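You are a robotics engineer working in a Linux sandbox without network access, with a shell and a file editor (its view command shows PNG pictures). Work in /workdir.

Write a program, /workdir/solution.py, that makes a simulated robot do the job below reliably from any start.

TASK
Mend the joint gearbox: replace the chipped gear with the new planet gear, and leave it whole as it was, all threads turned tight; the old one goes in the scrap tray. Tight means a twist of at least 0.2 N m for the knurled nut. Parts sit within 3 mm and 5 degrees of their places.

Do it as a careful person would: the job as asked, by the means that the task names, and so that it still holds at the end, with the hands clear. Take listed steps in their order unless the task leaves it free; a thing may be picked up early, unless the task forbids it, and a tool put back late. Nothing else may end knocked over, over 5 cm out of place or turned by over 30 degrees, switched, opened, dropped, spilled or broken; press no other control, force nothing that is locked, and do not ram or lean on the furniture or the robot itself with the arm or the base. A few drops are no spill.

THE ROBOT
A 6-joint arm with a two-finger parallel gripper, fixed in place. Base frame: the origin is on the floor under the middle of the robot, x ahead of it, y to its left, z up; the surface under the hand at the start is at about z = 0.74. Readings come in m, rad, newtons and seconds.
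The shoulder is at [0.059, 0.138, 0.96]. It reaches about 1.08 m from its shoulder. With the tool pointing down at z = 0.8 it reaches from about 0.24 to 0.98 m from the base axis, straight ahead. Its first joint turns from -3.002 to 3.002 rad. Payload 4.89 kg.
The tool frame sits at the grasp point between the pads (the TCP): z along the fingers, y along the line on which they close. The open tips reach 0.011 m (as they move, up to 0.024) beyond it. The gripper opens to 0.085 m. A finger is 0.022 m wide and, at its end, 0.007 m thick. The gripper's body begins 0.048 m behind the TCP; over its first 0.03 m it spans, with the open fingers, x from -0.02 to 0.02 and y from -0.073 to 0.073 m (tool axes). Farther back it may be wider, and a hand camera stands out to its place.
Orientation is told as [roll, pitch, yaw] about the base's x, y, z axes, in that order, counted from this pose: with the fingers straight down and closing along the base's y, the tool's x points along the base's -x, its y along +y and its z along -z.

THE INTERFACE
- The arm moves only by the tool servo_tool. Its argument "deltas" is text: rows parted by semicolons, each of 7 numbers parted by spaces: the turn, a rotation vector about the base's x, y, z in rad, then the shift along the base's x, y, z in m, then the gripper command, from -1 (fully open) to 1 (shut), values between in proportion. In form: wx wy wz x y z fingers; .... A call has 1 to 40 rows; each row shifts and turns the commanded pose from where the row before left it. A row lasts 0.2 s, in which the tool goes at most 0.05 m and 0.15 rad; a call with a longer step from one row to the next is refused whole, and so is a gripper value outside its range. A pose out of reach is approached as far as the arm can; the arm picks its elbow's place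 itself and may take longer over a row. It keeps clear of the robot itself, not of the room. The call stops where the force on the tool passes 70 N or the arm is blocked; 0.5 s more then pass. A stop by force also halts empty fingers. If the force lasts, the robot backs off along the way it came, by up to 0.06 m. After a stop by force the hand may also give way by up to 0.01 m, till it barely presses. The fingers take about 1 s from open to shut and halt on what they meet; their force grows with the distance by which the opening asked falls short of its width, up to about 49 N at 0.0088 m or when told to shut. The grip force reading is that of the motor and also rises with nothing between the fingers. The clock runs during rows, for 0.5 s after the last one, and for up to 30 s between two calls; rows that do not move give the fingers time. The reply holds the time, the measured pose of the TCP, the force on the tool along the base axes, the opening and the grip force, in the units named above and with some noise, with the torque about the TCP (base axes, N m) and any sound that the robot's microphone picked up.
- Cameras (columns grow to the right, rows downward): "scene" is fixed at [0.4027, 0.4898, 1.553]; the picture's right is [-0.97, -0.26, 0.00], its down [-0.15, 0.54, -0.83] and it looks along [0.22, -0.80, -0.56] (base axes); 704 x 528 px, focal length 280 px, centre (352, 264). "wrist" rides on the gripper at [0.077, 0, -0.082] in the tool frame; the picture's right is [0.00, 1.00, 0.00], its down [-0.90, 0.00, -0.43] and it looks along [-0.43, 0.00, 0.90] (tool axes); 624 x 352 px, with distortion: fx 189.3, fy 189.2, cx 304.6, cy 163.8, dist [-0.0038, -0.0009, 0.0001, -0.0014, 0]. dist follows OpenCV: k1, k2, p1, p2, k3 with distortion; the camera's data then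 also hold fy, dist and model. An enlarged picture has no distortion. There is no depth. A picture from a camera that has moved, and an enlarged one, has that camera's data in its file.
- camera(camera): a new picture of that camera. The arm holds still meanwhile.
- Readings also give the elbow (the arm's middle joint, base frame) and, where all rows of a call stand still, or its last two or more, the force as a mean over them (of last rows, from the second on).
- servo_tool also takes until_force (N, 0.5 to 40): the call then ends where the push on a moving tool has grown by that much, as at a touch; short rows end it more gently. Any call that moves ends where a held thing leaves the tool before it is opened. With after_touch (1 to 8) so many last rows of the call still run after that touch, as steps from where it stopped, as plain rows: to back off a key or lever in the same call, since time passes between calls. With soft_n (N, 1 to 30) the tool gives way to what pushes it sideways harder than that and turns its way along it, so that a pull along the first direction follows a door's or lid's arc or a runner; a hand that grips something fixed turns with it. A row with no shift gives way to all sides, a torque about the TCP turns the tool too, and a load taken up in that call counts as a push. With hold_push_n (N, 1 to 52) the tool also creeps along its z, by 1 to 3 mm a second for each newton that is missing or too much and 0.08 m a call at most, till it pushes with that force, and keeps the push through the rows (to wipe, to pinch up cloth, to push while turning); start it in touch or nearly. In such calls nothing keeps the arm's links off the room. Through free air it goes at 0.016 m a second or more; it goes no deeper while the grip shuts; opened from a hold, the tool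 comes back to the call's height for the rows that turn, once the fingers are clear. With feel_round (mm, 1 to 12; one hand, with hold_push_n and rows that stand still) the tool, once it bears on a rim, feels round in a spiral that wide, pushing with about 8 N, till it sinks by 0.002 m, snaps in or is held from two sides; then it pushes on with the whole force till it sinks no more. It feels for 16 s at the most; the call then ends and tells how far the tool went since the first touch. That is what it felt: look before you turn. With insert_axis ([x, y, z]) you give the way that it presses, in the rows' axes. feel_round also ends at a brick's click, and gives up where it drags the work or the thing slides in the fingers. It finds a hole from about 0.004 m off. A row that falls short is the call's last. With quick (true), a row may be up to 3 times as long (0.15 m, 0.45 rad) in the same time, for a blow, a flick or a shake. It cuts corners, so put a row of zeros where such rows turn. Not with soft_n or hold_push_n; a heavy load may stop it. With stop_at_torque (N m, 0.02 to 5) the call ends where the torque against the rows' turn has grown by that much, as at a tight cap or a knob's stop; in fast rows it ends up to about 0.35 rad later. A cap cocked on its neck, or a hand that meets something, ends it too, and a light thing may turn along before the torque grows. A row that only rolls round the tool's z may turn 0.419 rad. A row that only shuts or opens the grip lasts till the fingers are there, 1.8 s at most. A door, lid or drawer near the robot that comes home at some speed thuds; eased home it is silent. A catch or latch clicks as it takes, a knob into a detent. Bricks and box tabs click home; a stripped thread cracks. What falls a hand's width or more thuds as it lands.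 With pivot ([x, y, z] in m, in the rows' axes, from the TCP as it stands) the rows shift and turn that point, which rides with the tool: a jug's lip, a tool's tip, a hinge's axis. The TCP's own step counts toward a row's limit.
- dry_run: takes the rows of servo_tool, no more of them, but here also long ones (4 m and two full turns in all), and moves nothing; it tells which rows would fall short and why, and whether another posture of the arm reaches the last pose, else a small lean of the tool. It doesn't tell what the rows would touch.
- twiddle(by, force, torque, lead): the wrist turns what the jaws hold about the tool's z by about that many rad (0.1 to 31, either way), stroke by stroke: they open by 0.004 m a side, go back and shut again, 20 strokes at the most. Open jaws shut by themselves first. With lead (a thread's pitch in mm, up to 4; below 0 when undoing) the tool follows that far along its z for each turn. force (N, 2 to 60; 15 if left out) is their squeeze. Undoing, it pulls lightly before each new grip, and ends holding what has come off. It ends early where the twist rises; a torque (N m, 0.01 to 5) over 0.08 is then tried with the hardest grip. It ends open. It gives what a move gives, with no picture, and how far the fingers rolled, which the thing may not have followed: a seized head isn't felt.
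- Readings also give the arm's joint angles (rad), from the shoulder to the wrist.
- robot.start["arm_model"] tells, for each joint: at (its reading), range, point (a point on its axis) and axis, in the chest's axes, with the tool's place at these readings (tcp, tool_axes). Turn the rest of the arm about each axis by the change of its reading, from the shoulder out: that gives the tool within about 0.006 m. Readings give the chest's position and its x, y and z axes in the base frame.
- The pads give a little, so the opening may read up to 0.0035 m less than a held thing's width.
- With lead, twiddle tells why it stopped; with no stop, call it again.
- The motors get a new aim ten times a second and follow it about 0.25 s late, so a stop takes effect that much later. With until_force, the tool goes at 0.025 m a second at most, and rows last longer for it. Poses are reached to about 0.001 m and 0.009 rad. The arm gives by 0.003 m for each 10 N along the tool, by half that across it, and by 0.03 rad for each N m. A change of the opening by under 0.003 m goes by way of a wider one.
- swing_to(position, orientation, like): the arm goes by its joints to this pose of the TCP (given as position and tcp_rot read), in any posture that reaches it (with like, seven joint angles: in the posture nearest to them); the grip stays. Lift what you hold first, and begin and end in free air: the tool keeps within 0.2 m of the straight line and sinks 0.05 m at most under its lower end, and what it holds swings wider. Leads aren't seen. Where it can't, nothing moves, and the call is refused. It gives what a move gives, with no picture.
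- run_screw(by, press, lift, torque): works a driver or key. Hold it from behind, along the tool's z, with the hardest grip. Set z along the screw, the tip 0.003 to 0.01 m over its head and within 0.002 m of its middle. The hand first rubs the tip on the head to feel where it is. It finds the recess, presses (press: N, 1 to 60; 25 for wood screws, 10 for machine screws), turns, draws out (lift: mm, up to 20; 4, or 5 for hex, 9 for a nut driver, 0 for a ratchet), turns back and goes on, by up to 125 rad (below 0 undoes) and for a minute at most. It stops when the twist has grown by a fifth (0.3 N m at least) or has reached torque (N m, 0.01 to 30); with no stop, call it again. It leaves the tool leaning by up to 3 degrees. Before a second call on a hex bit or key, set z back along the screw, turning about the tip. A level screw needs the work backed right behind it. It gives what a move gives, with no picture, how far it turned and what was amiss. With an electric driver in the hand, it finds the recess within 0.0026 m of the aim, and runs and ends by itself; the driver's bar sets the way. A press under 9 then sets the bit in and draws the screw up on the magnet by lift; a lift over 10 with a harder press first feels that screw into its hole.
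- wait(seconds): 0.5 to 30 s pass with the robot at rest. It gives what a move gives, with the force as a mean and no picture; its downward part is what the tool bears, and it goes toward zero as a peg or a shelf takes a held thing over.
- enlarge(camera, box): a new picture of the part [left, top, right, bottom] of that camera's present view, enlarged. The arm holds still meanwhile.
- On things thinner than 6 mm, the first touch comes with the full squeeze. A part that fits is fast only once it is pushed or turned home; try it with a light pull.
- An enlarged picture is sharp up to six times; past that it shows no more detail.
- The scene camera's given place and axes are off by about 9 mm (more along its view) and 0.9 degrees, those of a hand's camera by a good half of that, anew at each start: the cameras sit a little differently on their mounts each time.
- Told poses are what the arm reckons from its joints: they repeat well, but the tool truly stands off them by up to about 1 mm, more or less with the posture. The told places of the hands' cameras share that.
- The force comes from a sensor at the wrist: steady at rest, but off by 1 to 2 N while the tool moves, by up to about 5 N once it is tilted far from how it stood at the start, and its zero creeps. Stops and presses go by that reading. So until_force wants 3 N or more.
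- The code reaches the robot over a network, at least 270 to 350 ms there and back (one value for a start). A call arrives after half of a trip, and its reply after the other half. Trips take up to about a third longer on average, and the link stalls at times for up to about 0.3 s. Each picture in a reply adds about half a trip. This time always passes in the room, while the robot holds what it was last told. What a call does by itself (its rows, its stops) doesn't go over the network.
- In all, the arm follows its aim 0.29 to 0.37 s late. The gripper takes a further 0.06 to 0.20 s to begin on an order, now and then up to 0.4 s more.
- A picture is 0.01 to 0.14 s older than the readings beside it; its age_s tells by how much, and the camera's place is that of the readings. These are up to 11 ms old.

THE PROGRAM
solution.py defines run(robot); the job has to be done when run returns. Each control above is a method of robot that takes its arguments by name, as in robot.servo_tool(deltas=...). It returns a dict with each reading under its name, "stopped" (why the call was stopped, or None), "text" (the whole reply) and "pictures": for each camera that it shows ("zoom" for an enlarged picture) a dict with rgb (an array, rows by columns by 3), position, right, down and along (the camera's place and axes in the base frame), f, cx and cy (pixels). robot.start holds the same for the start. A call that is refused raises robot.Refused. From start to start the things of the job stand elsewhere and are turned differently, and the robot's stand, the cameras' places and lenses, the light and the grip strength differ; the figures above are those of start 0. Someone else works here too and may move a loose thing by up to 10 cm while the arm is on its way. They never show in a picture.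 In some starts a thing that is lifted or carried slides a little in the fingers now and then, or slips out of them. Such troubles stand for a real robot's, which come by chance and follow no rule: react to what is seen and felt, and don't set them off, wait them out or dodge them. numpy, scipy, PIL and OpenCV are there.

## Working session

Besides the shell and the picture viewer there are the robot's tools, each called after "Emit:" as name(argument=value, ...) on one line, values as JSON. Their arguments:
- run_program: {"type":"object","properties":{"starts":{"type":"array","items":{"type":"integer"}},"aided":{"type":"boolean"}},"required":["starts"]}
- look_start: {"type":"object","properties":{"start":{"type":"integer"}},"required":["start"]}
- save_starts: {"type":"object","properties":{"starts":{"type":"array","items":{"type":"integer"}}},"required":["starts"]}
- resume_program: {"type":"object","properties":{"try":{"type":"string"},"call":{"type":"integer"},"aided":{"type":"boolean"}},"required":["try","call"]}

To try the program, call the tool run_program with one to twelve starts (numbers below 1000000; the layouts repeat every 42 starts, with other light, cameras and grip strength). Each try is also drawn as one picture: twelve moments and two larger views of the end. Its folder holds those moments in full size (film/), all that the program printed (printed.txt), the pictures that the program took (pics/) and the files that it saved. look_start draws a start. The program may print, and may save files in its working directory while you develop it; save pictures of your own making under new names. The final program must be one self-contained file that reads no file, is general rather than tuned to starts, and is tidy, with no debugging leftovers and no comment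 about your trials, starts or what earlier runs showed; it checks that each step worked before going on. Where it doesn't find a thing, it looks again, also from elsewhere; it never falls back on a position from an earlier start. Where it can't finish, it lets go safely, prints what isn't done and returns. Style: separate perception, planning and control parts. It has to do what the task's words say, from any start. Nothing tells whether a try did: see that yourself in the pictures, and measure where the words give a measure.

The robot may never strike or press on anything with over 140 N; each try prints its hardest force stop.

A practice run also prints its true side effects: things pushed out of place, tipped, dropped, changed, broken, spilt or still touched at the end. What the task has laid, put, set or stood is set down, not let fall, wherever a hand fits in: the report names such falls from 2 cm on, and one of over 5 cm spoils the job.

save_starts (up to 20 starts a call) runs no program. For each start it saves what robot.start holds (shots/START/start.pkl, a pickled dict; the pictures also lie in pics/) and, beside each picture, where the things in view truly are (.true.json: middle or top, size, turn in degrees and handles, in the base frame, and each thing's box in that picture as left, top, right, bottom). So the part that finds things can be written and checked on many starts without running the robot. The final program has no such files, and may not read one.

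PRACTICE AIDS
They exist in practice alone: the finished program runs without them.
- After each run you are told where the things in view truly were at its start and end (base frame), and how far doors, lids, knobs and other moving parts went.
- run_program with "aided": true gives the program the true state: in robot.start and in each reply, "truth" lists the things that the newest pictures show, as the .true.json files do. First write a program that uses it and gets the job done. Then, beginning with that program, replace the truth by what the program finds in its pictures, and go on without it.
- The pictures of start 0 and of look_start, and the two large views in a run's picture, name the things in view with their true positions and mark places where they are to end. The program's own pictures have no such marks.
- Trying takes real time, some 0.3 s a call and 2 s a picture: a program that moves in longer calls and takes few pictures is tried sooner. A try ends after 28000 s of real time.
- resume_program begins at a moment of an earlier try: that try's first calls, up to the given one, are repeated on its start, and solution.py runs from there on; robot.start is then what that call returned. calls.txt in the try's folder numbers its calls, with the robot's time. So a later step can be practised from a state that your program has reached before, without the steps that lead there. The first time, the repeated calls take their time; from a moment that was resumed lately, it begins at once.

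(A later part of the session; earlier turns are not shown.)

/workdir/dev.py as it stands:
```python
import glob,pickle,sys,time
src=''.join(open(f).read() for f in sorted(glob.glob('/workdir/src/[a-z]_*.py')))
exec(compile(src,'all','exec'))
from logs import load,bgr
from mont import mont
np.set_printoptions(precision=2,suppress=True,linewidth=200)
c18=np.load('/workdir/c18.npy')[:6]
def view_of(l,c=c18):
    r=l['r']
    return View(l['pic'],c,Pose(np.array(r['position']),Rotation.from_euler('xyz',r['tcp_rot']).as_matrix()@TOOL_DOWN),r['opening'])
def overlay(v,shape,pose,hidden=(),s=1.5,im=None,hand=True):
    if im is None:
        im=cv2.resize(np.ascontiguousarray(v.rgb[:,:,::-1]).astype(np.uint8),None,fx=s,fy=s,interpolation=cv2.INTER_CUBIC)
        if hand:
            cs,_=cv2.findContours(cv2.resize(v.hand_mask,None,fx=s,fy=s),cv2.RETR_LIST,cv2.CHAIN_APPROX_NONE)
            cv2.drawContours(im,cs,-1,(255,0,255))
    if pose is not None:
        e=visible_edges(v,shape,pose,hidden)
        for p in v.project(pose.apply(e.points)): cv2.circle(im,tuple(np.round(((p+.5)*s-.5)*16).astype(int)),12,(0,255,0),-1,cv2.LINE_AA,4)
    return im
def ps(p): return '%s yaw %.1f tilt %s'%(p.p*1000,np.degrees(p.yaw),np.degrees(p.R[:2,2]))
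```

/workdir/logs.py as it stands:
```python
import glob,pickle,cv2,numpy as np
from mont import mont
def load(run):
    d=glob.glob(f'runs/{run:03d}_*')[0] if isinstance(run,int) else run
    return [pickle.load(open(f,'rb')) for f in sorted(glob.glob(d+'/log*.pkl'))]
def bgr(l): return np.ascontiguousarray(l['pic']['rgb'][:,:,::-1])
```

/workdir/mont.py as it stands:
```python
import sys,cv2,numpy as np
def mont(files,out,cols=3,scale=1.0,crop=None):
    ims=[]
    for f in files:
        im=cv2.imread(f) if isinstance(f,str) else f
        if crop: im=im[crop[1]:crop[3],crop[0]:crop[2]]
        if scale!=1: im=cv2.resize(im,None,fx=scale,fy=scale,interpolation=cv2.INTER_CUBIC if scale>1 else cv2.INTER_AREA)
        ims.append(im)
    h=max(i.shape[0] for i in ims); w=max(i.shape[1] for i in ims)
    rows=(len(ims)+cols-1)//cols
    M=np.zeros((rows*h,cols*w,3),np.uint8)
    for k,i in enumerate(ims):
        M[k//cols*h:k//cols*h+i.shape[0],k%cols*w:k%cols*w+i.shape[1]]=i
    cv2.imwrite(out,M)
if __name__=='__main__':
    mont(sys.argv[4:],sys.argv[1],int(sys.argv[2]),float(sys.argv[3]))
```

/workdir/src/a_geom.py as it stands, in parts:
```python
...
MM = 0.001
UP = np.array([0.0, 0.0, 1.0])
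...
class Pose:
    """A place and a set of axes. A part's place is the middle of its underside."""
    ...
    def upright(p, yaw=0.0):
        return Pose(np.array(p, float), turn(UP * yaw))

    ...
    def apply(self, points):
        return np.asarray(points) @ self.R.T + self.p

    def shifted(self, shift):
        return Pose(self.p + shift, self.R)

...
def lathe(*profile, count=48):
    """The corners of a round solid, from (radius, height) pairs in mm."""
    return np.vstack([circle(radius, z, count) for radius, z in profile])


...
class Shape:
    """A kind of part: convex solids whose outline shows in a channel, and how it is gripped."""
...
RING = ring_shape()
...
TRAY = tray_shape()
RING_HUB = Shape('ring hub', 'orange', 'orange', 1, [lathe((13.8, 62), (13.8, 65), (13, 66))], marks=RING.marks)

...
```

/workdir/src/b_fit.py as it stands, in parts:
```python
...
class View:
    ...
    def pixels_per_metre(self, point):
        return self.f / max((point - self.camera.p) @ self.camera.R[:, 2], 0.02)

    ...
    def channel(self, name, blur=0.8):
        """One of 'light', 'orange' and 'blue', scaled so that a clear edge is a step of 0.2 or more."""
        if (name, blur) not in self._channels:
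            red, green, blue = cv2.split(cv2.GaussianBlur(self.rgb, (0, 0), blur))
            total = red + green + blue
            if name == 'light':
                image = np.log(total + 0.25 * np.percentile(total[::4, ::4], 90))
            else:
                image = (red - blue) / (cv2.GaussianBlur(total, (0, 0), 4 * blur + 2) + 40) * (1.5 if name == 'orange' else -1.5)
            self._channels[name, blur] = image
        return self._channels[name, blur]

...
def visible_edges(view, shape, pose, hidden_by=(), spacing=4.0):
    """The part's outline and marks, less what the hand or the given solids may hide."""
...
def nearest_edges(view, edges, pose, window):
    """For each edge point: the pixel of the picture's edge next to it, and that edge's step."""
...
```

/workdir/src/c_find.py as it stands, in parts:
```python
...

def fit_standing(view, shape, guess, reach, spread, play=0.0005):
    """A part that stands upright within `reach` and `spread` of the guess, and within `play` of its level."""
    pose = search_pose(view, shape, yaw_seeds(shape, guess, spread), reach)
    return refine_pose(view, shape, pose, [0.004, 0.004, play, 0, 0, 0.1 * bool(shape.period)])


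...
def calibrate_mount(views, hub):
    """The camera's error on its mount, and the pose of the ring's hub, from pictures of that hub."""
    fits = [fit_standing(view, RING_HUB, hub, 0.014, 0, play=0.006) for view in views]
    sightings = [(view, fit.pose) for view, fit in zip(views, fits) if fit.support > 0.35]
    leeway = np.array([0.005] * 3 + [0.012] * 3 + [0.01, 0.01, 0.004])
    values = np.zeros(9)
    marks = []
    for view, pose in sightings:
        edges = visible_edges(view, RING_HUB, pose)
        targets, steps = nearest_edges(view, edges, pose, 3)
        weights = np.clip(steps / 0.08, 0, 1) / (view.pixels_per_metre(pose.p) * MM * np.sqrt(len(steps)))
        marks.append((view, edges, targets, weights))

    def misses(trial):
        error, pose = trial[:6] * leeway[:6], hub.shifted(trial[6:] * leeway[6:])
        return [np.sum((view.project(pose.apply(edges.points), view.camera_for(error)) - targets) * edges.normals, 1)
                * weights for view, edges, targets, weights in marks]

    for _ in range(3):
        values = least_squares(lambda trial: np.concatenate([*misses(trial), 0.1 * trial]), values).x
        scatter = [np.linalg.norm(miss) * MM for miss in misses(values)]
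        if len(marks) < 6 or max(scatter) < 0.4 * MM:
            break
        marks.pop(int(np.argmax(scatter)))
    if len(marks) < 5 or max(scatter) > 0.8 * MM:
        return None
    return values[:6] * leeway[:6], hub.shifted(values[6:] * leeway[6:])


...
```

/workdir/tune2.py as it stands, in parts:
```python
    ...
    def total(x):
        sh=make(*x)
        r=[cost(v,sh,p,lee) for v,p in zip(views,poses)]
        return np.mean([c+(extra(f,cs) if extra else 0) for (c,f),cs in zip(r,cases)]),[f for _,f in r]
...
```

```bash
cd /workdir; grep -H -E "Trying again|Stopped|waggle|feel_for_hole|heard|left the tool" runs/011_*/printed.txt | cut -c1-260; echo; grep -H CAL runs/011_*/printed.txt; echo; head -30 runs/011_start10/printed.txt | cut -c1-200
```

```text
runs/011_start0/printed.txt:#220 t504 feel_for_hole<press_home<put_in_seat [790.2  78.2 863.8] [-0.1  0.4  0. ] F [ 0.3 -0.3  1.4] Tz 0.04 o47.9/47 the tool went since the first touch: [-0.0001, -0.0003, -0.032]|stopped in row 10: it sank and bears again, or i
runs/011_start10/printed.txt:Stopped: the hand's camera could not be calibrated. Not done: find the gearbox, the new gear and the scrap tray; take off nut 1; take off nut 2; take off nut 3; take off the bearing cover; take off the ring gear; put the chipped ge
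runs/011_start11/printed.txt:Stopped: there is no room to grip the planet gear. Not done: put in the new planet gear; put back the ring gear; put back the bearing cover; put back nut 1 and turn it tight; put back nut 2 and turn it tight; put back nut 3 and tur
runs/011_start2/printed.txt:Stopped: the new gear or the scrap tray is nowhere to be seen. Not done: find the gearbox, the new gear and the scrap tray; take off nut 1; take off nut 2; take off nut 3; take off the bearing cover; take off the ring gear; put the 
runs/011_start3/printed.txt:#235 t515 feel_for_hole<press_home<put_in_seat [640.9 227.  862.8] [-0.1  0.7 -0.3] F [-1.  -0.6  2.1] Tz -0.06 o48.1/48 the tool went since the first touch: [0.0002, -0.0001, -0.0086]|stopped in row 10: it sank and bears again, or 
runs/011_start4/printed.txt:The bearing cover: it slipped out of the fingers. Trying again.
runs/011_start7/printed.txt:#292 t626 feel_for_hole<press_home<put_in_seat [601.  295.8 873.1] [ 0.2 -0.1 -0.5] F [ 1.5 -0.6  1.5] Tz 0.03 o25.6/40 the tool went since the first touch: [-0.0001, -0.0001, -0.0001]|stopped in row 10: it sank and bears again, or 

runs/011_start0/printed.txt:CAL (array([ 1.3, -2.1, 10.5,  9.2, -0.8,  3.3]), array([790.3,  78.1, 799.2]))
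runs/011_start10/printed.txt:CAL None
runs/011_start10/printed.txt:CAL None
runs/011_start11/printed.txt:CAL (array([ -4.4,  -3. ,   1.5, -13.6,   3.2,   3.4]), array([739.9, 227.9, 798.5]))
runs/011_start18/printed.txt:CAL (array([ 1.9, -2. ,  5.3, 17.6, -9.8, -6.7]), array([640.2, 277.4, 799.2]))
runs/011_start2/printed.txt:CAL (array([  3.1,  -3.9,  -0.5, -10.1,  -0.6,  -4.8]), array([789.9,  77. , 797.3]))
runs/011_start3/printed.txt:CAL None
runs/011_start3/printed.txt:CAL (array([ -0.7,  -3.4,  -3.4, -18.4,  12.2,   1.6]), array([640. , 227.2, 798. ]))
runs/011_start4/printed.txt:CAL (array([-2.6,  1.5, 10.7, -8.2, -2.5, 13.3]), array([689.4, 276.1, 798.5]))
runs/011_start5/printed.txt:CAL None
runs/011_start5/printed.txt:CAL (array([-0.8,  2.7, -4.9, -5.5, -4.9, 12.9]), array([640.1, 278.3, 798.1]))
runs/011_start6/printed.txt:CAL (array([-0.4, -0.8, 10.2, -3.7,  4.6, -0.4]), array([790. ,  77.6, 798.2]))
runs/011_start7/printed.txt:CAL (array([-0.5, -1.5, -2.3, -3. , -2.8,  3.5]), array([640.4, 227.3, 798. ]))
runs/011_start8/printed.txt:CAL (array([-6.5, -1.3,  4.4,  8.6,  3.9, -3.8]), array([789.8, 128.1, 798.9]))
runs/011_start9/printed.txt:CAL None
runs/011_start9/printed.txt:CAL (array([-5.1, -0.1, -4.1,  5.4,  2.6, -7.8]), array([690.2, 127.2, 797.4]))

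#1 t2 find_gearbox<take_stock<<module> [ 710.   231.8 1049.5] [-0.1  0.1  0.1] F [-0.3 -0.1  0.2] Tz -0.01 o85.1/0 
   L2 fit_standing ring gear [786.3 230.  796.7] y-4.1 t[0. 0.] S0.58 d [ 2.6 -0.5 -1.3] TRUE [790. 227.] z0.798 y-90.0 t0
#4 t5 take_stock<<module><_run_code [786.  229.6 973.4] [0. 0. 0.] F [-0.1  0.1 -0.2] Tz -0.01 o85.1/0 
#6 t7 take_stock<<module><_run_code [846.5 229.5 914.1] [0.  0.  0.1] F [-0.4 -0.3  0. ] Tz -0.02 o85.1/0 
#8 t11 take_stock<<module><_run_code [790.4 257.1 917.6] [ 0.  17.  80.2] F [0.3 0.3 0.3] Tz -0.01 o85.1/0 
#10 t14 take_stock<<module><_run_code [786.1 230.7 903.9] [ -0.1   0.  114.6] F [0.1 0.4 0.5] Tz -0.02 o85.1/0 
#12 t18 take_stock<<module><_run_code [840.9 191.8 933.6] [-0.1  0.1 28.7] F [-0.2  0.1  0. ] Tz -0.01 o85.1/0 
#14 t23 take_stock<<module><_run_code [785.6 230.2 902.9] [   0.1   -0.2 -114.8] F [ 0.3 -0.3  0.1] Tz -0.01 o85.1/0 
#16 t26 take_stock<<module><_run_code [789.6 203.2 917.6] [  0.   17.2 -80.2] F [ 0.3 -1.  -0.9] Tz 0.0 o85.1/0 
#18 t30 take_stock<<module><_run_code [786.4 230.7 903.7] [ 0.   0.1 -0.2] F [-0.2 -0.4 -0.1] Tz -0.02 o85.1/0 
   L3 fit_standing ring hub [788.6 229.  793.4] y0.0 t[0. 0.] S0.74 d [ 2.3 -1.1 -4.6] 
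   L4 fit_standing ring hub [789.1 228.3 793.6] y0.0 t[0. 0.] S0.97 d [ 2.8 -1.7 -4.4] 
   L5 fit_standing ring hub [788.4 225.  794.2] y0.0 t[0. 0.] S0.99 d [ 2.1 -5.  -3.8] 
   L6 fit_standing ring hub [791.3 221.7 799.7] y0.0 t[0. 0.] S0.55 d [ 5.  -8.3  1.7] 
   L7 fit_standing ring hub [788.8 227.5 793.9] y0.0 t[0. 0.] S0.72 d [ 2.5 -2.5 -4.1] 
   L8 fit_standing ring hub [793.  233.4 800.2] y0.0 t[0. 0.] S0.51 d [6.7 3.4 2.2] 
   L9 fit_standing ring hub [790.6 230.2 794. ] y0.0 t[0. 0.] S0.96 d [ 4.3  0.2 -4. ] 
   L10 fit_standing ring hub [782.4 228.4 801.2] y0.0 t[0. 0.] S0.50 d [-3.9 -1.6  3.2] 
CAL None
#20 t32 take_stock<<module><_run_code [785.8 230.4 973.1] [ 0.   0.1 -0.3] F [ 0.  -0.4 -0.1] Tz -0.04 o85.1/0 
#22 t34 take_stock<<module><_run_code [846.2 230.2 913.5] [0.  0.2 0.2] F [-0.3 -0.3  0.1] Tz 0.0 o85.1/0 
#24 t38 take_stock<<module><_run_code [790.3 257.5 917.9] [-0.2 17.  80.2] F [0.4 0.4 0.2] Tz -0.03 o85.1/0 
#26 t41 take_stock<<module><_run_code [786.5 230.2 903.5] [ -0.2  -0.1 114.8] F [-0.1  0.2 -0.1] Tz -0.01 o85.1/0 
#28 t44 take_stock<<module><_run_code [841.8 191.8 933.1] [ 0.1 -0.1 28.7] F [-0.4 -0.3 -0.4] Tz -0.01 o85.1/0 
#30 t50 take_stock<<module><_run_code [785.4 228.9 902.8] [   0.    -0.3 -114.5] F [ 0.3 -0.5  0.2] Tz -0.03 o85.1/0 
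#32 t52 take_stock<<module><_run_code [790.7 202.8 918.1] [  0.   17.1 -80.5] F [ 0.  -1.1 -1.4] Tz -0.02 o85.1/0 
#34 t56 take_stock<<module><_run_code [785.3 229.8 903.6] [0.1 0.3 0.2] F [ 0.1 -0.6  0.4] Tz 0.0 o85.1/0 
   L11 fit_standing ring hub [786.5 228.8 797.7] y0.0 t[0. 0.] S0.62 d [ 0.2 -1.3 -0.3] 
   L12 fit_standing ring hub [789.3 228.3 793.6] y0.0 t[0. 0.] S1.00 d [ 3.  -1.7 -4.4] 
   L13 fit_standing ring hub [788.7 224.9 794.5] y0.0 t[0. 0.] S0.98 d [ 2.4 -5.1 -3.5] 
```

```bash
cd /workdir && for s in 0 3 4 5 6 7 8 9 11 18; do echo == $s; grep -E "fit_(held|standing)" runs/011_start$s/printed.txt | grep -v "ring hub" | python3 -c "
import sys,re,collections
d=collections.defaultdict(list)
for l in sys.stdin:
    m=re.match(r'\s+L(\d+) (\w+) ([a-z ]+) \[.*S([\d.]+) d \[([^\]]*)\]',l)
    d[m[2][4:]+' '+m[3]].append(m[4])
for k,v in d.items(): print('  ',k,' '.join(v))
"; done
```

```text
== 0
   standing ring gear 0.57 0.94 0.92 0.94
   standing bearing cover 0.73 0.82 0.86 0.80
   standing planet gear 0.84 0.78 0.88 0.85 0.92 0.84 0.24 0.95 0.92 0.04 0.94 0.94 1.00 0.97 0.98 0.92 0.95
   standing scrap tray 0.88 0.96 0.96 0.98 0.88 0.90 0.93 1.00
   standing knurled nut 0.96 0.93 0.93 0.98 0.99 0.98 0.95 0.99 0.93 0.94 0.90 0.99 0.97 0.95 0.93
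   standing chipped gear 0.82 0.31 0.35 0.77 0.02 0.30 0.32 0.30 0.31 0.37
   held planet gear 0.96
   held ring gear 0.87
   held bearing cover 0.81 0.76
   held knurled nut 1.00 1.00 1.00
== 3
   standing ring gear 0.58 0.95 0.93 0.94
   standing bearing cover 0.75 0.83 0.84 0.82
   standing planet gear 0.90 0.85 0.96 0.69 0.00 0.88 0.24 0.94 0.93 0.05 0.94 0.93 0.98 0.97 0.97 0.93 0.94
   standing scrap tray 0.80 0.77 0.76 0.76 0.69 0.82 0.95 1.00
   standing knurled nut 0.96 0.93 0.93 0.98 0.98 1.00 0.95 0.97 0.96 0.94 0.94 0.97 0.93 0.94 0.91
   standing chipped gear 0.76 0.33 0.35 0.77 0.05 0.33 0.34 0.30 0.33 0.34
   held planet gear 0.99
   held ring gear 0.87
   held bearing cover 0.84 0.72
   held knurled nut 1.00 0.99 1.00
== 4
   standing ring gear 0.56 0.94 0.95 0.95
   standing bearing cover 0.72 0.80 0.77 0.92 0.78
   standing planet gear 0.00 0.56 0.65 0.00 0.00 0.00 0.00 0.23 0.92 0.90 0.03 0.94 0.93 0.98 0.98 1.00 0.94 0.92
   standing scrap tray 1.00 0.96 1.00 1.00 1.00 1.00 1.00 0.93 1.00
   standing knurled nut 0.96 0.93 0.94 0.99 0.99 0.98 0.95 0.99 0.97 0.96 0.91 0.99 0.96 0.96 0.94
   standing chipped gear 0.81 0.32 0.32 0.76 0.03 0.32 0.35 0.30 0.34 0.32
   held planet gear 1.00
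   held ring gear 0.87
   held bearing cover 0.75
   held knurled nut 1.00 1.00 1.00
== 5
   standing ring gear 0.58 0.95 0.94 0.95
   standing bearing cover 0.75 0.87 0.85 0.84
   standing planet gear 0.00 0.80 0.00 0.65 0.00 0.72 0.00 0.25 0.92 0.94 0.05 0.92 0.92 0.98 0.98 1.00 0.91 0.91
   standing scrap tray 1.00 1.00 1.00 1.00 1.00 1.00 1.00 0.95 1.00
   standing knurled nut 0.94 0.92 0.94 1.00 0.99 0.98 0.94 0.99 0.96 0.96 0.96 0.98 0.97 0.95 0.94
   standing chipped gear 0.81 0.36 0.34 0.78 0.05 0.36 0.36 0.33 0.37 0.38
   held planet gear 0.96
   held ring gear 0.87
   held bearing cover 0.85
   held knurled nut 1.00 1.00 0.99
== 6
   standing ring gear 0.58 0.95 0.92 0.94
   standing bearing cover 0.76 0.84 0.90 0.85
   standing planet gear 0.50 1.00 0.74 0.92 0.88 0.52 0.26 0.93 0.92 0.05 0.91 0.92 0.98 0.98 0.97 0.91 0.93
   standing scrap tray 0.96 0.96 0.96 0.94 0.92 0.92 0.93 1.00
   standing knurled nut 0.94 0.90 0.90 0.97 0.99 0.98 0.95 0.99 0.95 0.95 0.92 0.98 0.91 0.92 0.94
   standing chipped gear 0.77 0.34 0.33 0.78 0.04 0.33 0.32 0.29 0.35 0.34
   held planet gear 0.92
   held ring gear 0.86
   held bearing cover 0.83
   held knurled nut 1.00 1.00 1.00
== 7
   standing ring gear 0.58 0.94 0.92 0.95
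   standing bearing cover 0.70 0.83 0.89 0.83
   standing planet gear 0.68 0.86 0.88 0.61 1.00 0.57 0.27 0.93 0.94 0.05 0.93 0.91 0.98 0.98 0.95 0.94 0.94
   standing scrap tray 0.96 0.96 0.94 0.94 0.94 0.96 0.93 1.00
   standing knurled nut 0.95 0.93 0.91 0.98 0.98 0.97 0.96 1.00 0.95 0.97 0.94 1.00 0.94 0.93 0.90
   standing chipped gear 0.77 0.35 0.34 0.78 0.04 0.35 0.33 0.30 0.33 0.35
   held planet gear 0.95
   held ring gear 0.88
   held bearing cover 0.82
   held knurled nut 1.00 0.98 0.99 1.00
== 8
   standing ring gear 0.58 0.94 0.91 0.95
   standing bearing cover 0.72 0.81 0.83 0.79
   standing planet gear 0.62 0.40 0.48 0.67 0.50 0.48 0.27 0.92 0.93 0.07 0.92 0.94 0.97 0.97 0.99 0.92 0.94
   standing scrap tray 0.98 1.00 0.96 0.92 0.96 1.00 0.93 1.00
   standing knurled nut 0.93 0.92 0.87 0.99 0.99 0.99 0.93 0.97 0.96 0.97 0.91 0.97 0.93 0.91 0.89
   standing chipped gear 0.79 0.32 0.32 0.75 0.09 0.31 0.31 0.30 0.35 0.37
   held planet gear 0.98
   held ring gear 0.86
   held bearing cover 0.81
   held knurled nut 1.00 1.00 0.99
== 9
   standing ring gear 0.57 0.94 0.92 0.94
   standing bearing cover 0.74 0.83 0.83 0.80
   standing planet gear 0.78 0.82 0.75 0.68 0.82 0.46 0.28 0.93 0.92 0.04 0.92 0.93 0.99 0.97 0.99 0.92 0.94
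   standing scrap tray 0.78 0.75 0.25 0.39 0.38 0.35 0.96 1.00
   standing knurled nut 0.94 0.93 0.91 0.98 0.99 0.98 0.94 0.99 0.97 0.97 0.94 0.98 0.93 0.97 0.91
   standing chipped gear 0.81 0.38 0.31 0.78 0.05 0.32 0.34 0.27 0.34 0.35
   held planet gear 0.98
   held ring gear 0.88
   held bearing cover 0.82
   held knurled nut 1.00 1.00 1.00
== 11
   standing ring gear 0.59 0.94
   standing bearing cover 0.70 0.78
   standing planet gear 0.88 0.85 0.71 0.88 0.68 0.00 0.26 0.92 0.92 0.04 0.92 0.90 0.97
   standing scrap tray 1.00 1.00 1.00 1.00 1.00 1.00 0.92 1.00
   standing knurled nut 0.96 0.92 0.87
   standing chipped gear 0.79 0.28 0.30 0.77 0.05 0.32 0.29
== 18
   standing ring gear 0.53 0.95 0.93 0.94
   standing bearing cover 0.71 0.81 0.87 0.80
   standing planet gear 0.71 0.44 0.70 0.73 0.87 0.58 0.22 0.93 0.94 0.03 0.93 0.95 0.99 0.96 0.99 0.94 0.92
   standing scrap tray 0.88 0.98 0.98 0.88 0.98 0.98 0.92 1.00
   standing knurled nut 0.96 0.92 0.91 0.97 0.98 0.98 0.94 0.00 0.98 0.95 0.95 0.92 0.98 0.94 0.95 0.93
   standing chipped gear 0.82 0.30 0.33 0.77 0.03 0.35 0.30 0.28 0.33 0.34
   held planet gear 0.95
   held ring gear 0.87
   held bearing cover 0.83
   held knurled nut 1.00 0.98 1.00
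```

```bash
cd /workdir && cat > t3.py <<'E'
from dev import *
L=load('runs/011_start2')
ims=[bgr(L[n]) for n in (0,11,12,13)]
ims=[cv2.resize(i,None,fx=1.3,fy=1.3) for i in ims]
mont(ims,'v/a.png',2)
L=load('runs/011_start10')
ims=[]
hub=Pose.upright([0.7863,0.230,0.798])
for l in L[2:10]:
    v=view_of(l,np.zeros(6)); f=fit_standing(v,RING_HUB,hub,0.014,0,play=0.006)
    ims.append(overlay(v,RING_HUB,f.pose,s=0.8))
mont(ims,'v/b.png',3)
E
python3 t3.py
```

```text
(no output)
```

View /workdir/v/a.png

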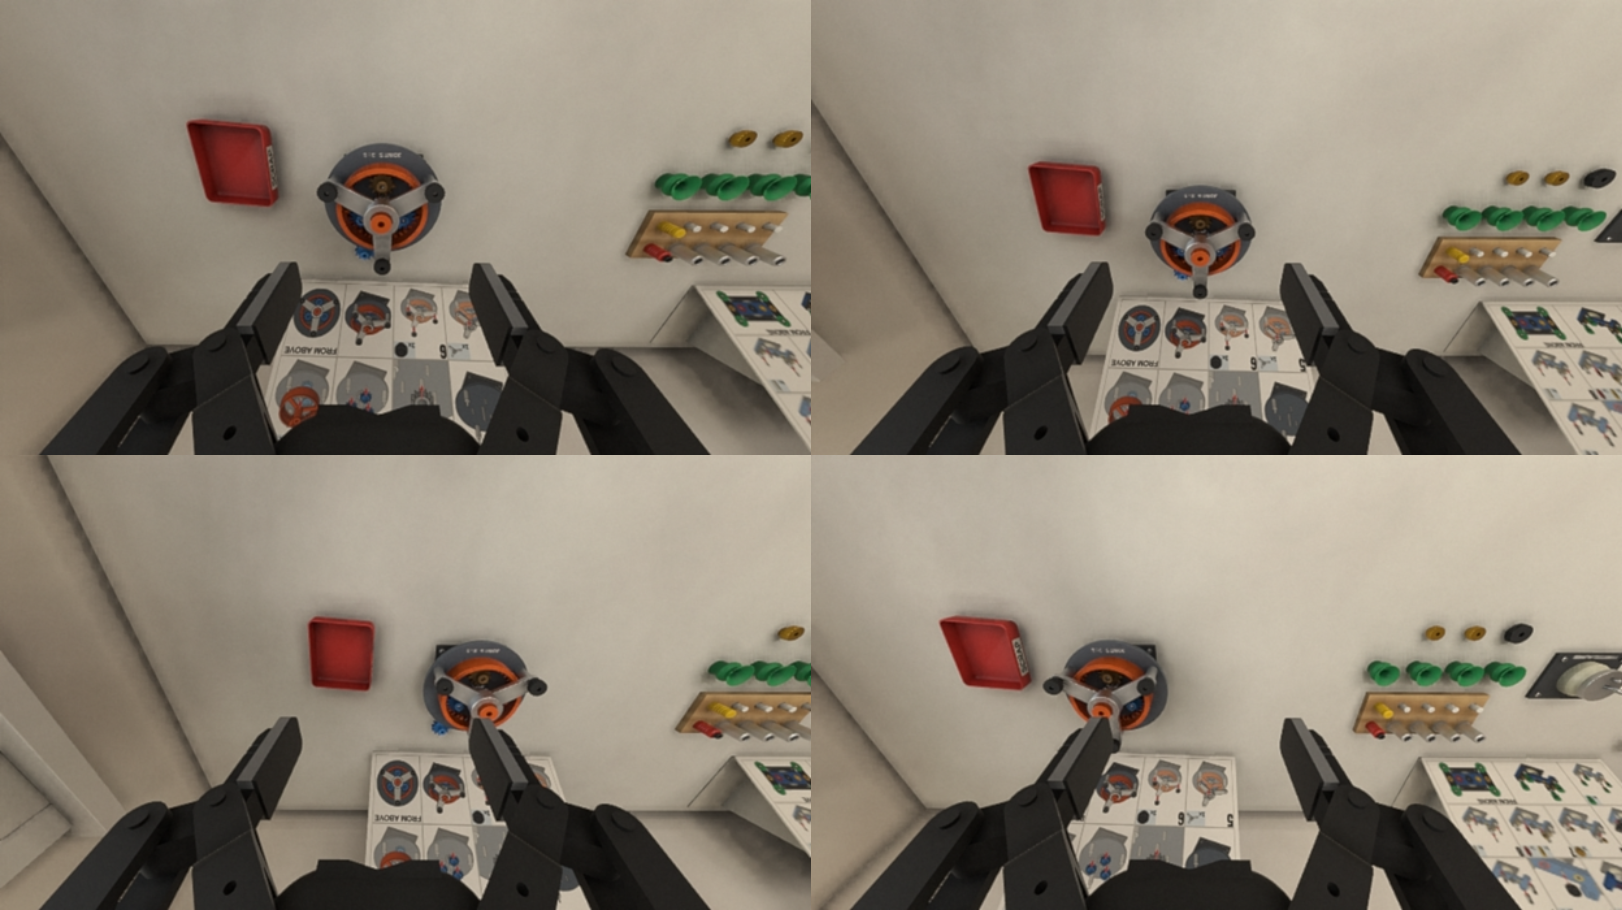

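View /workdir/v/b.png

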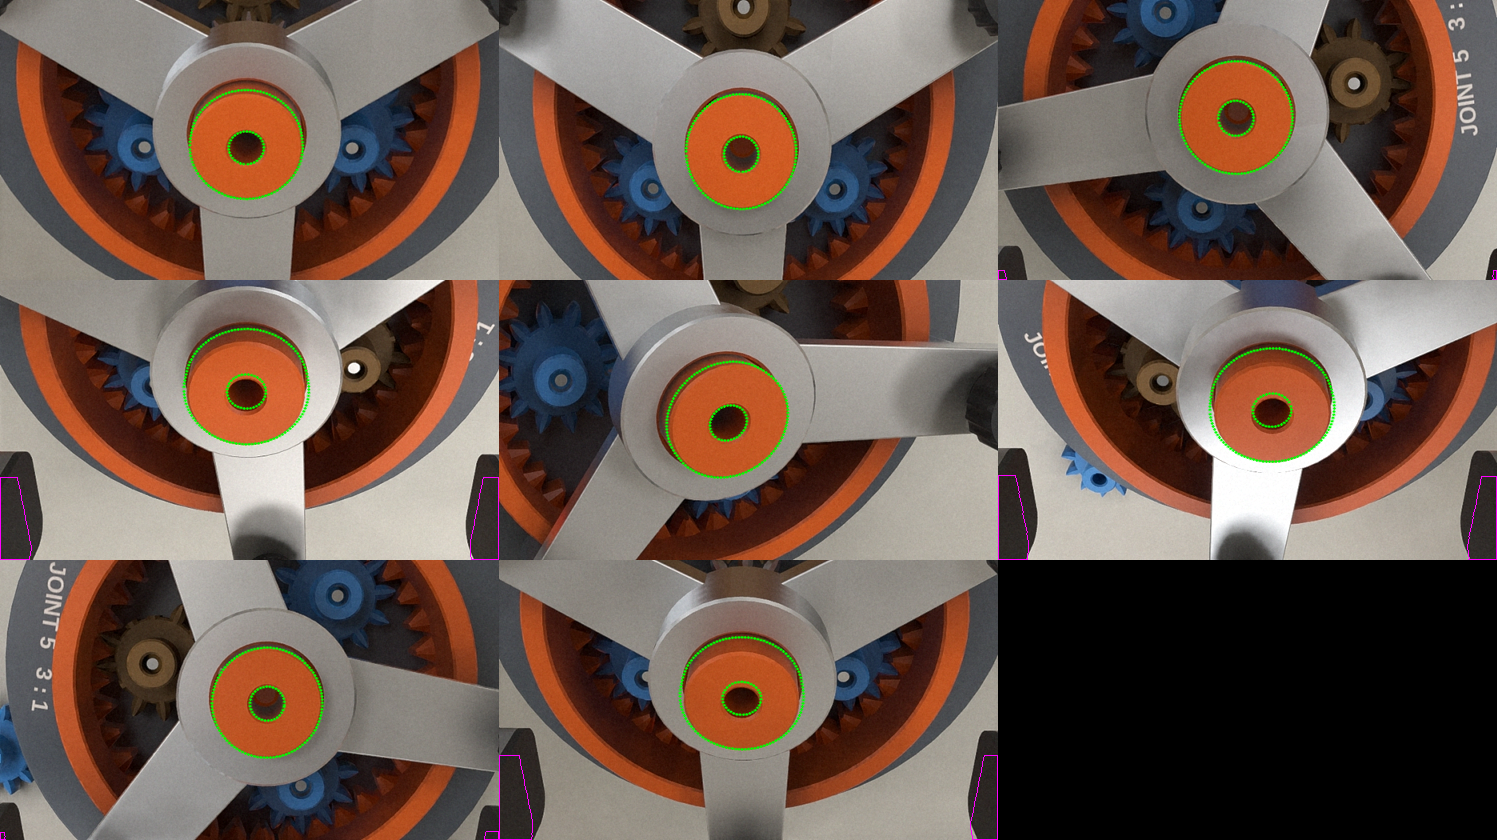

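```bash
cd /workdir && cat > t4.py <<'E'
from dev import *
import re
import dev
def views_of(run):
    L=[l for l in load(run) if l['tag'].startswith('take_stock') and not np.any(l['c'])]
    txt=open(run+'/printed.txt').read()
    p=np.array(re.findall(r'fit_standing ring gear \[([^\]]*)\]',txt)[0].split(),float)/1000; p[2]=0.798
    t=[x for x in L[0]['truth'] if x['name']=='ring gear'][0]['centre']
    return [[view_of(l,np.zeros(6)) for l in L[k:k+8]] for k in range(0,len(L),8)],Pose.upright(p),t
RUNS=sorted(glob.glob('runs/011_*')+glob.glob('runs/009_*'))
if __name__=='__main__':
  for run in RUNS[:6]:
    vs,hub,t=views_of(run)
    for r,z in ((13.8,57),(14.3,56.6),(14.8,56.6),(13.8,55.5)):
        H=Shape('ring hub', 'orange', 'orange', 1, [lathe((r, z), (13.8, 65), (13, 66))], marks=RING.marks)
        fits=[fit_standing(v,H,hub,0.014,0,play=0.006) for v in vs[0]]
        print(run,r,z,np.array([f.support for f in fits]),np.array([f.pose.p[2]*1000-798 for f in fits]))
E
python3 t4.py
```

```text
runs/009_start1 13.8 57 [0.95 0.89 0.9  0.95 0.95 0.95 0.85 0.94] [-0.32 -0.02 -1.4  -0.65 -0.75 -0.78 -0.95 -0.17]
runs/009_start1 14.3 56.6 [0.85 0.8  0.73 0.88 0.64 0.86 0.68 0.88] [ 4.57 -1.81 -4.64 -2.99 -1.09 -3.09 -0.5  -2.27]
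runs/009_start1 14.8 56.6 [0.99 0.96 0.99 0.96 0.98 0.95 0.62 0.97] [ 1.89  1.09  0.71  0.91  1.05  0.96 -6.76  1.05]
runs/009_start1 13.8 55.5 [0.93 0.87 0.82 0.94 0.93 0.94 0.83 0.95] [-2.54  0.   -1.25 -2.79 -2.9  -2.59 -0.88 -2.19]
runs/009_start12 13.8 57 [0.95 0.9  0.92 0.95 0.95 0.96 0.97 0.95] [5.87 5.88 7.82 5.4  6.19 5.36 7.74 5.64]
runs/009_start12 14.3 56.6 [0.88 0.74 0.76 0.89 0.81 0.85 0.71 0.86] [2.43 3.44 5.11 3.22 3.26 2.98 4.49 3.44]
runs/009_start12 14.8 56.6 [0.68 0.63 0.68 0.64 0.62 0.68 0.63 0.66] [-0.42  1.01  2.4   1.37  0.94  0.97  1.8   1.7 ]
runs/009_start12 13.8 55.5 [0.94 0.87 0.91 0.95 0.85 0.91 0.88 0.92] [3.56 5.97 7.79 3.81 4.07 3.62 7.9  3.44]
runs/011_start0 13.8 57 [0.96 0.95 0.95 0.35 0.95 0.94 0.94 0.96] [12.28 12.24 11.75 -0.09 12.19 11.68 11.73 12.34]
runs/011_start0 14.3 56.6 [0.85 0.81 0.68 0.85 0.82 0.86 0.68 0.84] [ 8.68 10.46  8.47 10.12  9.6   9.73  8.72 10.35]
runs/011_start0 14.8 56.6 [0.66 0.64 0.62 0.66 0.63 0.64 0.6  0.66] [5.74 7.99 5.87 8.29 7.17 7.78 6.05 8.61]
runs/011_start0 13.8 55.5 [0.94 0.95 0.86 0.91 0.91 0.92 0.91 0.93] [10.12 12.23 11.89 10.19 10.31  9.96 11.84 10.52]
runs/011_start10 13.8 57 [0.97 0.97 0.99 0.62 0.96 0.62 0.91 0.61] [-4.73 -4.58 -3.91  0.63 -4.31  0.44 -4.09  0.67]
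runs/011_start10 14.3 56.6 [0.84 0.72 0.79 0.76 0.78 0.81 0.75 0.79] [ 0.25 -4.42 -4.42 -1.93 -0.16 -2.04 -4.45 -1.88]
runs/011_start10 14.8 56.6 [0.99 1.   0.94 0.99 1.   0.98 0.98 1.  ] [-2.58 -3.29 -2.62 -3.99 -2.55 -4.11 -2.68 -3.89]
runs/011_start10 13.8 55.5 [0.95 0.92 0.99 0.62 0.69 0.64 0.85 0.68] [-6.79 -4.54 -3.92 -1.77  0.27 -2.18 -3.87 -2.09]
runs/011_start11 13.8 57 [0.97 0.92 0.94 0.96 0.96 0.97 0.87 0.95] [2.62 2.61 2.5  2.07 2.76 1.8  2.18 2.67]
runs/011_start11 14.3 56.6 [0.88 0.79 0.8  0.87 0.89 0.89 0.73 0.88] [-0.97  0.92 -0.11  0.19  0.   -0.62 -1.25  0.36]
runs/011_start11 14.8 56.6 [0.67 0.68 0.69 0.64 0.66 0.64 0.65 0.68] [-3.68 -2.06 -2.87 -1.53 -2.28 -2.46 -4.48 -1.41]
runs/011_start11 13.8 55.5 [0.95 0.93 0.99 0.95 0.95 0.95 0.83 0.95] [ 0.37  2.66  2.46  0.39  0.76 -0.21  2.33  0.53]
runs/011_start18 13.8 57 [0.95 0.96 0.92 0.94 0.94 0.94 0.84 0.93] [9.24 8.35 7.45 8.55 8.61 8.57 7.64 8.91]
runs/011_start18 14.3 56.6 [0.86 0.79 0.67 0.8  0.74 0.81 0.65 0.84] [5.79 7.11 4.17 6.42 5.69 6.46 3.77 7.2 ]
runs/011_start18 14.8 56.6 [0.66 0.64 0.64 0.59 0.61 0.66 0.62 0.68] [2.77 4.16 1.53 4.61 3.5  4.83 1.12 5.54]
runs/011_start18 13.8 55.5 [0.94 0.96 0.83 0.86 0.86 0.87 0.81 0.89] [7.03 8.35 7.57 6.51 6.55 6.61 7.94 7.18]
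```

```bash
cd /workdir && python3 - <<'E'
def sub(path,old,new,cnt=1):
    s=open(path).read(); assert s.count(old)>=1,(path,old); open(path,'w').write(s.replace(old,new,cnt))
sub('src/b_fit.py','''        """One of 'light', 'orange' and 'blue', scaled''','''        """One of 'light', 'pale', 'orange' and 'blue', scaled''')
sub('src/b_fit.py','''            if name == 'light':
                image = np.log(total + 0.25 * np.percentile(total[::4, ::4], 90))
''','''            if name in ('light', 'pale'):
                level = total if name == 'light' else np.minimum(red, blue)
                image = np.log(level + 0.25 * np.percentile(level[::4, ::4], 90) + 1)
''')
E
cat > t5.py <<'E'
from t4 import *
for run in RUNS[:7]:
    vs,hub,t=views_of(run)
    for r,z,rh in ((14.8,56.6,13.8),(14.8,56.6,14.0),(15,57,14)):
        H=Shape('ring hub', 'orange', 'pale', -1, [lathe((rh, z), (rh, 65), (rh-.8, 66)),lathe((r,z-.1),(r,z))], marks=RING.marks)
        fits=[fit_standing(v,H,hub,0.014,0,play=0.006) for v in vs[0]]
        print(run,r,z,np.array([f.support for f in fits]),np.array([f.pose.p[2]*1000-798 for f in fits]))
E
python3 t5.py
```

```text
runs/009_start1 14.8 56.6 [0.98 0.92 0.96 0.98 0.96 0.96 0.9  0.97] [ 1.02  1.34  0.55  0.17  0.19  0.17  0.84 -0.09]
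runs/009_start1 14.8 56.6 [0.96 0.87 0.92 0.92 0.9  0.93 0.86 0.89] [-0.26  0.43 -0.44 -0.64 -0.95 -0.64 -0.2  -1.05]
runs/009_start1 15 57 [0.98 0.94 0.97 0.99 0.98 1.   0.93 0.99] [-0.75 -0.44 -1.45 -0.76 -1.05 -0.75 -1.2  -1.02]
runs/009_start12 14.8 56.6 [0.97 0.94 0.9  0.99 0.94 0.95 0.92 0.93] [6.97 7.58 9.67 6.4  7.28 6.06 9.65 5.59]
runs/009_start12 14.8 56.6 [0.91 0.86 0.84 0.87 0.89 0.86 0.88 0.8 ] [5.53 6.76 8.64 5.51 6.23 5.16 8.62 4.61]
runs/009_start12 15 57 [0.98 0.96 0.92 0.97 0.99 0.97 0.96 0.99] [5.37 5.93 7.71 5.34 6.03 5.13 7.74 4.78]
runs/011_start0 14.8 56.6 [0.98 0.55 0.45 0.42 0.96 0.42 0.5  0.44] [13.53  4.92  2.8   3.75 13.07  6.91  5.37  4.39]
runs/011_start0 14.8 56.6 [0.92 0.9  0.8  0.47 0.91 0.42 0.87 0.47] [12.23 12.18 11.48  3.47 12.03  4.43 12.35  3.79]
runs/011_start0 15 57 [0.99 0.96 0.46 0.44 0.98 0.42 0.96 0.45] [11.96 11.43  1.81  3.91 11.95  5.49 11.52  3.77]
runs/011_start10 14.8 56.6 [0.98 0.95 0.95 0.99 0.97 0.99 0.93 0.96] [-3.06 -3.11 -2.07 -4.4  -3.02 -4.66 -2.56 -4.74]
runs/011_start10 14.8 56.6 [0.96 0.91 0.86 0.96 0.93 0.94 0.88 0.92] [-4.28 -3.94 -3.2  -5.2  -4.03 -5.52 -3.57 -5.69]
runs/011_start10 15 57 [0.99 0.97 0.94 1.   0.99 0.99 0.98 0.99] [-4.83 -4.89 -4.03 -5.48 -4.36 -5.71 -4.59 -5.76]
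runs/011_start11 14.8 56.6 [0.97 0.92 0.93 0.99 0.97 0.95 0.9  0.91] [3.5  4.3  4.1  2.89 3.38 2.41 3.81 2.1 ]
runs/011_start11 14.8 56.6 [0.91 0.87 0.82 0.9  0.9  0.91 0.84 0.77] [1.44 3.48 3.01 2.09 2.33 1.54 2.81 1.01]
runs/011_start11 15 57 [0.98 0.96 0.95 0.98 0.98 0.94 0.91 0.99] [1.72 2.54 2.11 1.91 2.17 1.54 1.93 1.2 ]
runs/011_start18 14.8 56.6 [0.95 0.89 0.9  0.95 0.96 0.97 0.9  0.96] [10.43  8.88  8.83  9.42  9.82  9.3   8.97  9.14]
runs/011_start18 14.8 56.6 [0.93 0.89 0.85 0.95 0.95 0.94 0.88 0.92] [9.22 8.02 7.8  8.78 8.92 8.6  7.91 8.42]
runs/011_start18 15 57 [0.98 0.92 0.94 0.99 0.98 0.99 0.94 0.99] [8.82 7.2  6.93 8.52 8.62 8.5  7.13 8.32]
runs/011_start2 14.8 56.6 [0.98 0.95 0.95 0.98 0.94 0.98 0.93 0.96] [1.67 2.45 1.56 0.37 1.44 0.34 1.48 0.09]
runs/011_start2 14.8 56.6 [0.95 0.9  0.87 0.89 0.91 0.86 0.83 0.85] [ 0.25  1.59  0.53 -0.57  0.32 -0.57  0.42 -0.92]
runs/011_start2 15 57 [0.99 0.96 0.95 0.98 0.99 0.99 0.95 0.98] [-0.05  0.71 -0.42 -0.49  0.1  -0.61 -0.58 -0.82]
```

```bash
cd /workdir && python3 - <<'E'
def sub(path,old,new,cnt=1):
    s=open(path).read(); assert s.count(old)>=1,(path,old); open(path,'w').write(s.replace(old,new,cnt))
sub('src/a_geom.py',"RING_HUB = Shape('ring hub', 'orange', 'orange', 1, [lathe((13.8, 62), (13.8, 65), (13, 66))], marks=RING.marks)",
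"RING_HUB = Shape('ring hub', 'orange', 'pale', -1, [lathe((14, 57), (14, 65), (13.2, 66)), lathe((15, 56.9), (15, 57))],\n                 marks=RING.marks)     # as it shows in the cover's bore")
sub('src/c_find.py','''    fits = [fit_standing(view, RING_HUB, hub, 0.014, 0, play=0.006) for view in views]
    sightings = [(view, fit.pose) for view, fit in zip(views, fits) if fit.support > 0.35]
    leeway = np.array([0.005] * 3 + [0.012] * 3 + [0.01, 0.01, 0.004])
    values = np.zeros(9)
    marks = []
    for view, pose in sightings:
        edges = visible_edges(view, RING_HUB, pose)
        targets, steps = nearest_edges(view, edges, pose, 3)
        weights = np.clip(steps / 0.08, 0, 1) / (view.pixels_per_metre(pose.p) * MM * np.sqrt(len(steps)))
        marks.append((view, edges, targets, weights))
''','''    leeway = np.array([0.005] * 3 + [0.012] * 3 + [0.01, 0.01, 0.004])
    values = np.zeros(9)
    marks = []
    for view in views:
        ray = hub.apply(UP * RING_HUB.height) - view.camera.p
        guesses = [hub.shifted(ray / np.linalg.norm(ray) * depth) for depth in (-0.014, -0.005, 0.004, 0.012)]
        fit = best_fit(fit_standing(view, RING_HUB, guess, 0.016, 0, play=0.006) for guess in guesses)
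        if fit.support > 0.6:
            edges = visible_edges(view, RING_HUB, fit.pose)
            targets, steps = nearest_edges(view, edges, fit.pose, 3)
            weights = np.clip(steps / 0.08, 0, 1) / (view.pixels_per_metre(fit.pose.p) * MM * np.sqrt(len(steps)))
            marks.append((view, edges, targets, weights))
''')
sub('src/c_find.py','''def fit_standing(''','''def best_fit(fits):
    return max(fits, key=lambda fit: fit.support)


def fit_standing(''')
sub('src/c_find.py','''    if len(marks) < 5 or max(scatter) > 0.8 * MM:
        return None''','''    if len(marks) < 5 or max(scatter) > 0.8 * MM:
        return None''')
E
cat > t5.py <<'E'
from t4 import *
import dev
src2=dev.src.replace("    if len(marks) < 5 or max","    print('   n',len(marks),np.array(scatter)*1000)\n    if len(marks) < 5 or max")
exec(compile(src2,'x','exec'),dev.__dict__)
for run in RUNS:
    vs,hub,t=views_of(run)
    print(run,re.findall('CAL.*',open(run+'/printed.txt').read())[-1],t)
    for v in vs:
        t0=time.time();r=dev.calibrate_mount(v,hub); print('   ',r and (r[0]*1000,r[1].p*1000),time.time()-t0)
E
python3 t5.py
```

```text
runs/009_start1 CAL (array([-0.5, -2.5, -2. , -1.2,  7.7, -2.5]), array([739.7, 177.6, 798.3])) [0.74, 0.178, 0.831]
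   n 8 [0.15 0.22 0.19 0.18 0.21 0.19 0.28 0.15]
    (array([-0.55, -2.78, -1.89, -2.88,  7.88, -2.54]), array([739.71, 177.62, 797.85])) 0.9858481884002686
runs/009_start12 CAL (array([-0.2,  3.2,  7.6, -8.2, -8. , -6.9]), array([690.6, 227.6, 798.4])) [0.69, 0.228, 0.831]
   n 8 [0.16 0.24 0.3  0.17 0.16 0.22 0.2  0.24]
    (array([-0.26,  3.12,  7.93, -8.56, -7.61, -7.01]), array([690.58, 227.57, 797.88])) 0.8776144981384277
runs/011_start0 CAL (array([ 1.3, -2.1, 10.5,  9.2, -0.8,  3.3]), array([790.3,  78.1, 799.2])) [0.79, 0.077, 0.831]
   n 8 [0.16 0.19 0.19 0.23 0.21 0.21 0.18 0.19]
    (array([ 1.37, -2.37, 10.79,  7.57, -1.19,  2.42]), array([790.32,  78.  , 798.32])) 0.9344615936279297
runs/011_start10 CAL None [0.79, 0.227, 0.831]
   n 8 [0.16 0.24 0.29 0.19 0.25 0.22 0.22 0.19]
    (array([ 0.4 ,  3.01, -4.89, -1.64, -8.56, -4.65]), array([790.  , 227.42, 797.85])) 0.9332795143127441
   n 8 [0.16 0.26 0.27 0.21 0.23 0.19 0.23 0.21]
    (array([-0.29,  2.79, -5.07, -3.4 , -4.21, -2.58]), array([790.11, 227.46, 798.15])) 1.081998348236084
runs/011_start11 CAL (array([ -4.4,  -3. ,   1.5, -13.6,   3.2,   3.4]), array([739.9, 227.9, 798.5])) [0.74, 0.228, 0.831]
   n 8 [0.16 0.24 0.2  0.16 0.19 0.25 0.22 0.24]
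    (array([-4.1 , -1.21,  1.04, -3.25,  1.39,  5.73]), array([739.9 , 227.94, 798.66])) 0.9537534713745117
runs/011_start18 CAL (array([ 1.9, -2. ,  5.3, 17.6, -9.8, -6.7]), array([640.2, 277.4, 799.2])) [0.64, 0.277, 0.831]
   n 8 [0.18 0.28 0.23 0.17 0.15 0.18 0.21 0.22]
    (array([ 1.91, -2.35,  5.72, 15.17, -9.75, -6.24]), array([640.23, 277.37, 798.55])) 1.200164556503296
runs/011_start2 CAL (array([  3.1,  -3.9,  -0.5, -10.1,  -0.6,  -4.8]), array([789.9,  77. , 797.3])) [0.79, 0.077, 0.831]
   n 8 [0.16 0.21 0.19 0.15 0.15 0.18 0.28 0.14]
    (array([  3.05,  -3.93,  -0.34, -10.89,  -0.43,  -4.21]), array([789.95,  76.97, 797.06])) 1.0355045795440674
runs/011_start3 CAL (array([ -0.7,  -3.4,  -3.4, -18.4,  12.2,   1.6]), array([640. , 227.2, 798. ])) [0.64, 0.228, 0.831]
   n 8 [0.23 0.36 0.26 0.21 0.27 0.22 0.31 0.33]
    (array([-0.9 , -1.58, -4.7 , -9.4 , 12.59,  2.75]), array([640.04, 227.29, 798.49])) 0.956214189529419
   n 8 [0.17 0.3  0.24 0.15 0.16 0.22 0.31 0.2 ]
    (array([-0.45, -1.6 , -3.88, -8.24, 10.12,  0.7 ]), array([639.99, 227.18, 798.12])) 1.0334579944610596
runs/011_start4 CAL (array([-2.6,  1.5, 10.7, -8.2, -2.5, 13.3]), array([689.4, 276.1, 798.5])) [0.69, 0.278, 0.831]
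   n 8 [0.14 0.27 0.23 0.24 0.16 0.27 0.21 0.18]
    (array([-2.6 ,  1.61, 10.97, -7.64, -2.17, 13.69]), array([689.4 , 276.09, 797.95])) 0.9987947940826416
runs/011_start5 CAL (array([-0.8,  2.7, -4.9, -5.5, -4.9, 12.9]), array([640.1, 278.3, 798.1])) [0.64, 0.278, 0.831]
   n 8 [0.17 0.27 0.28 0.23 0.25 0.18 0.3  0.32]
    (array([-0.39,  3.3 , -4.65, -2.16, -7.49, 14.4 ]), array([640.22, 278.23, 797.66])) 0.9305737018585205
   n 8 [0.19 0.23 0.26 0.18 0.27 0.18 0.22 0.15]
    (array([-0.77,  2.63, -4.72, -6.17, -5.06, 13.33]), array([640.17, 278.3 , 797.67])) 0.9783239364624023
runs/011_start6 CAL (array([-0.4, -0.8, 10.2, -3.7,  4.6, -0.4]), array([790. ,  77.6, 798.2])) [0.79, 0.078, 0.831]
   n 8 [0.19 0.24 0.23 0.21 0.3  0.16 0.23 0.2 ]
    (array([-0.49, -1.17, 10.33, -6.61,  5.41, -0.56]), array([790.  ,  77.64, 797.73])) 0.9695582389831543
runs/011_start7 CAL (array([-0.5, -1.5, -2.3, -3. , -2.8,  3.5]), array([640.4, 227.3, 798. ])) [0.64, 0.228, 0.831]
   n 8 [0.2  0.26 0.25 0.17 0.16 0.16 0.21 0.24]
    (array([-0.33,  0.33, -2.61,  7.74, -4.47,  4.7 ]), array([640.43, 227.24, 798.05])) 0.9143409729003906
runs/011_start8 CAL (array([-6.5, -1.3,  4.4,  8.6,  3.9, -3.8]), array([789.8, 128.1, 798.9])) [0.79, 0.128, 0.831]
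   n 8 [0.19 0.2  0.19 0.24 0.18 0.19 0.22 0.23]
    (array([-6.52, -1.69,  4.74,  5.57,  4.51, -3.79]), array([789.85, 128.08, 798.49])) 0.9965388774871826
runs/011_start9 CAL (array([-5.1, -0.1, -4.1,  5.4,  2.6, -7.8]), array([690.2, 127.2, 797.4])) [0.69, 0.128, 0.831]
   n 8 [0.16 0.24 0.29 0.18 0.28 0.19 0.2  0.18]
    (array([-4.37, -0.12, -5.05,  4.84, -0.26, -5.79]), array([690.06, 127.45, 798.  ])) 1.122020959854126
   n 8 [0.2  0.24 0.23 0.17 0.27 0.23 0.23 0.21]
    (array([-4.97, -0.35, -4.84,  3.77,  2.45, -5.52]), array([690.04, 127.39, 797.54])) 0.9611096382141113
```

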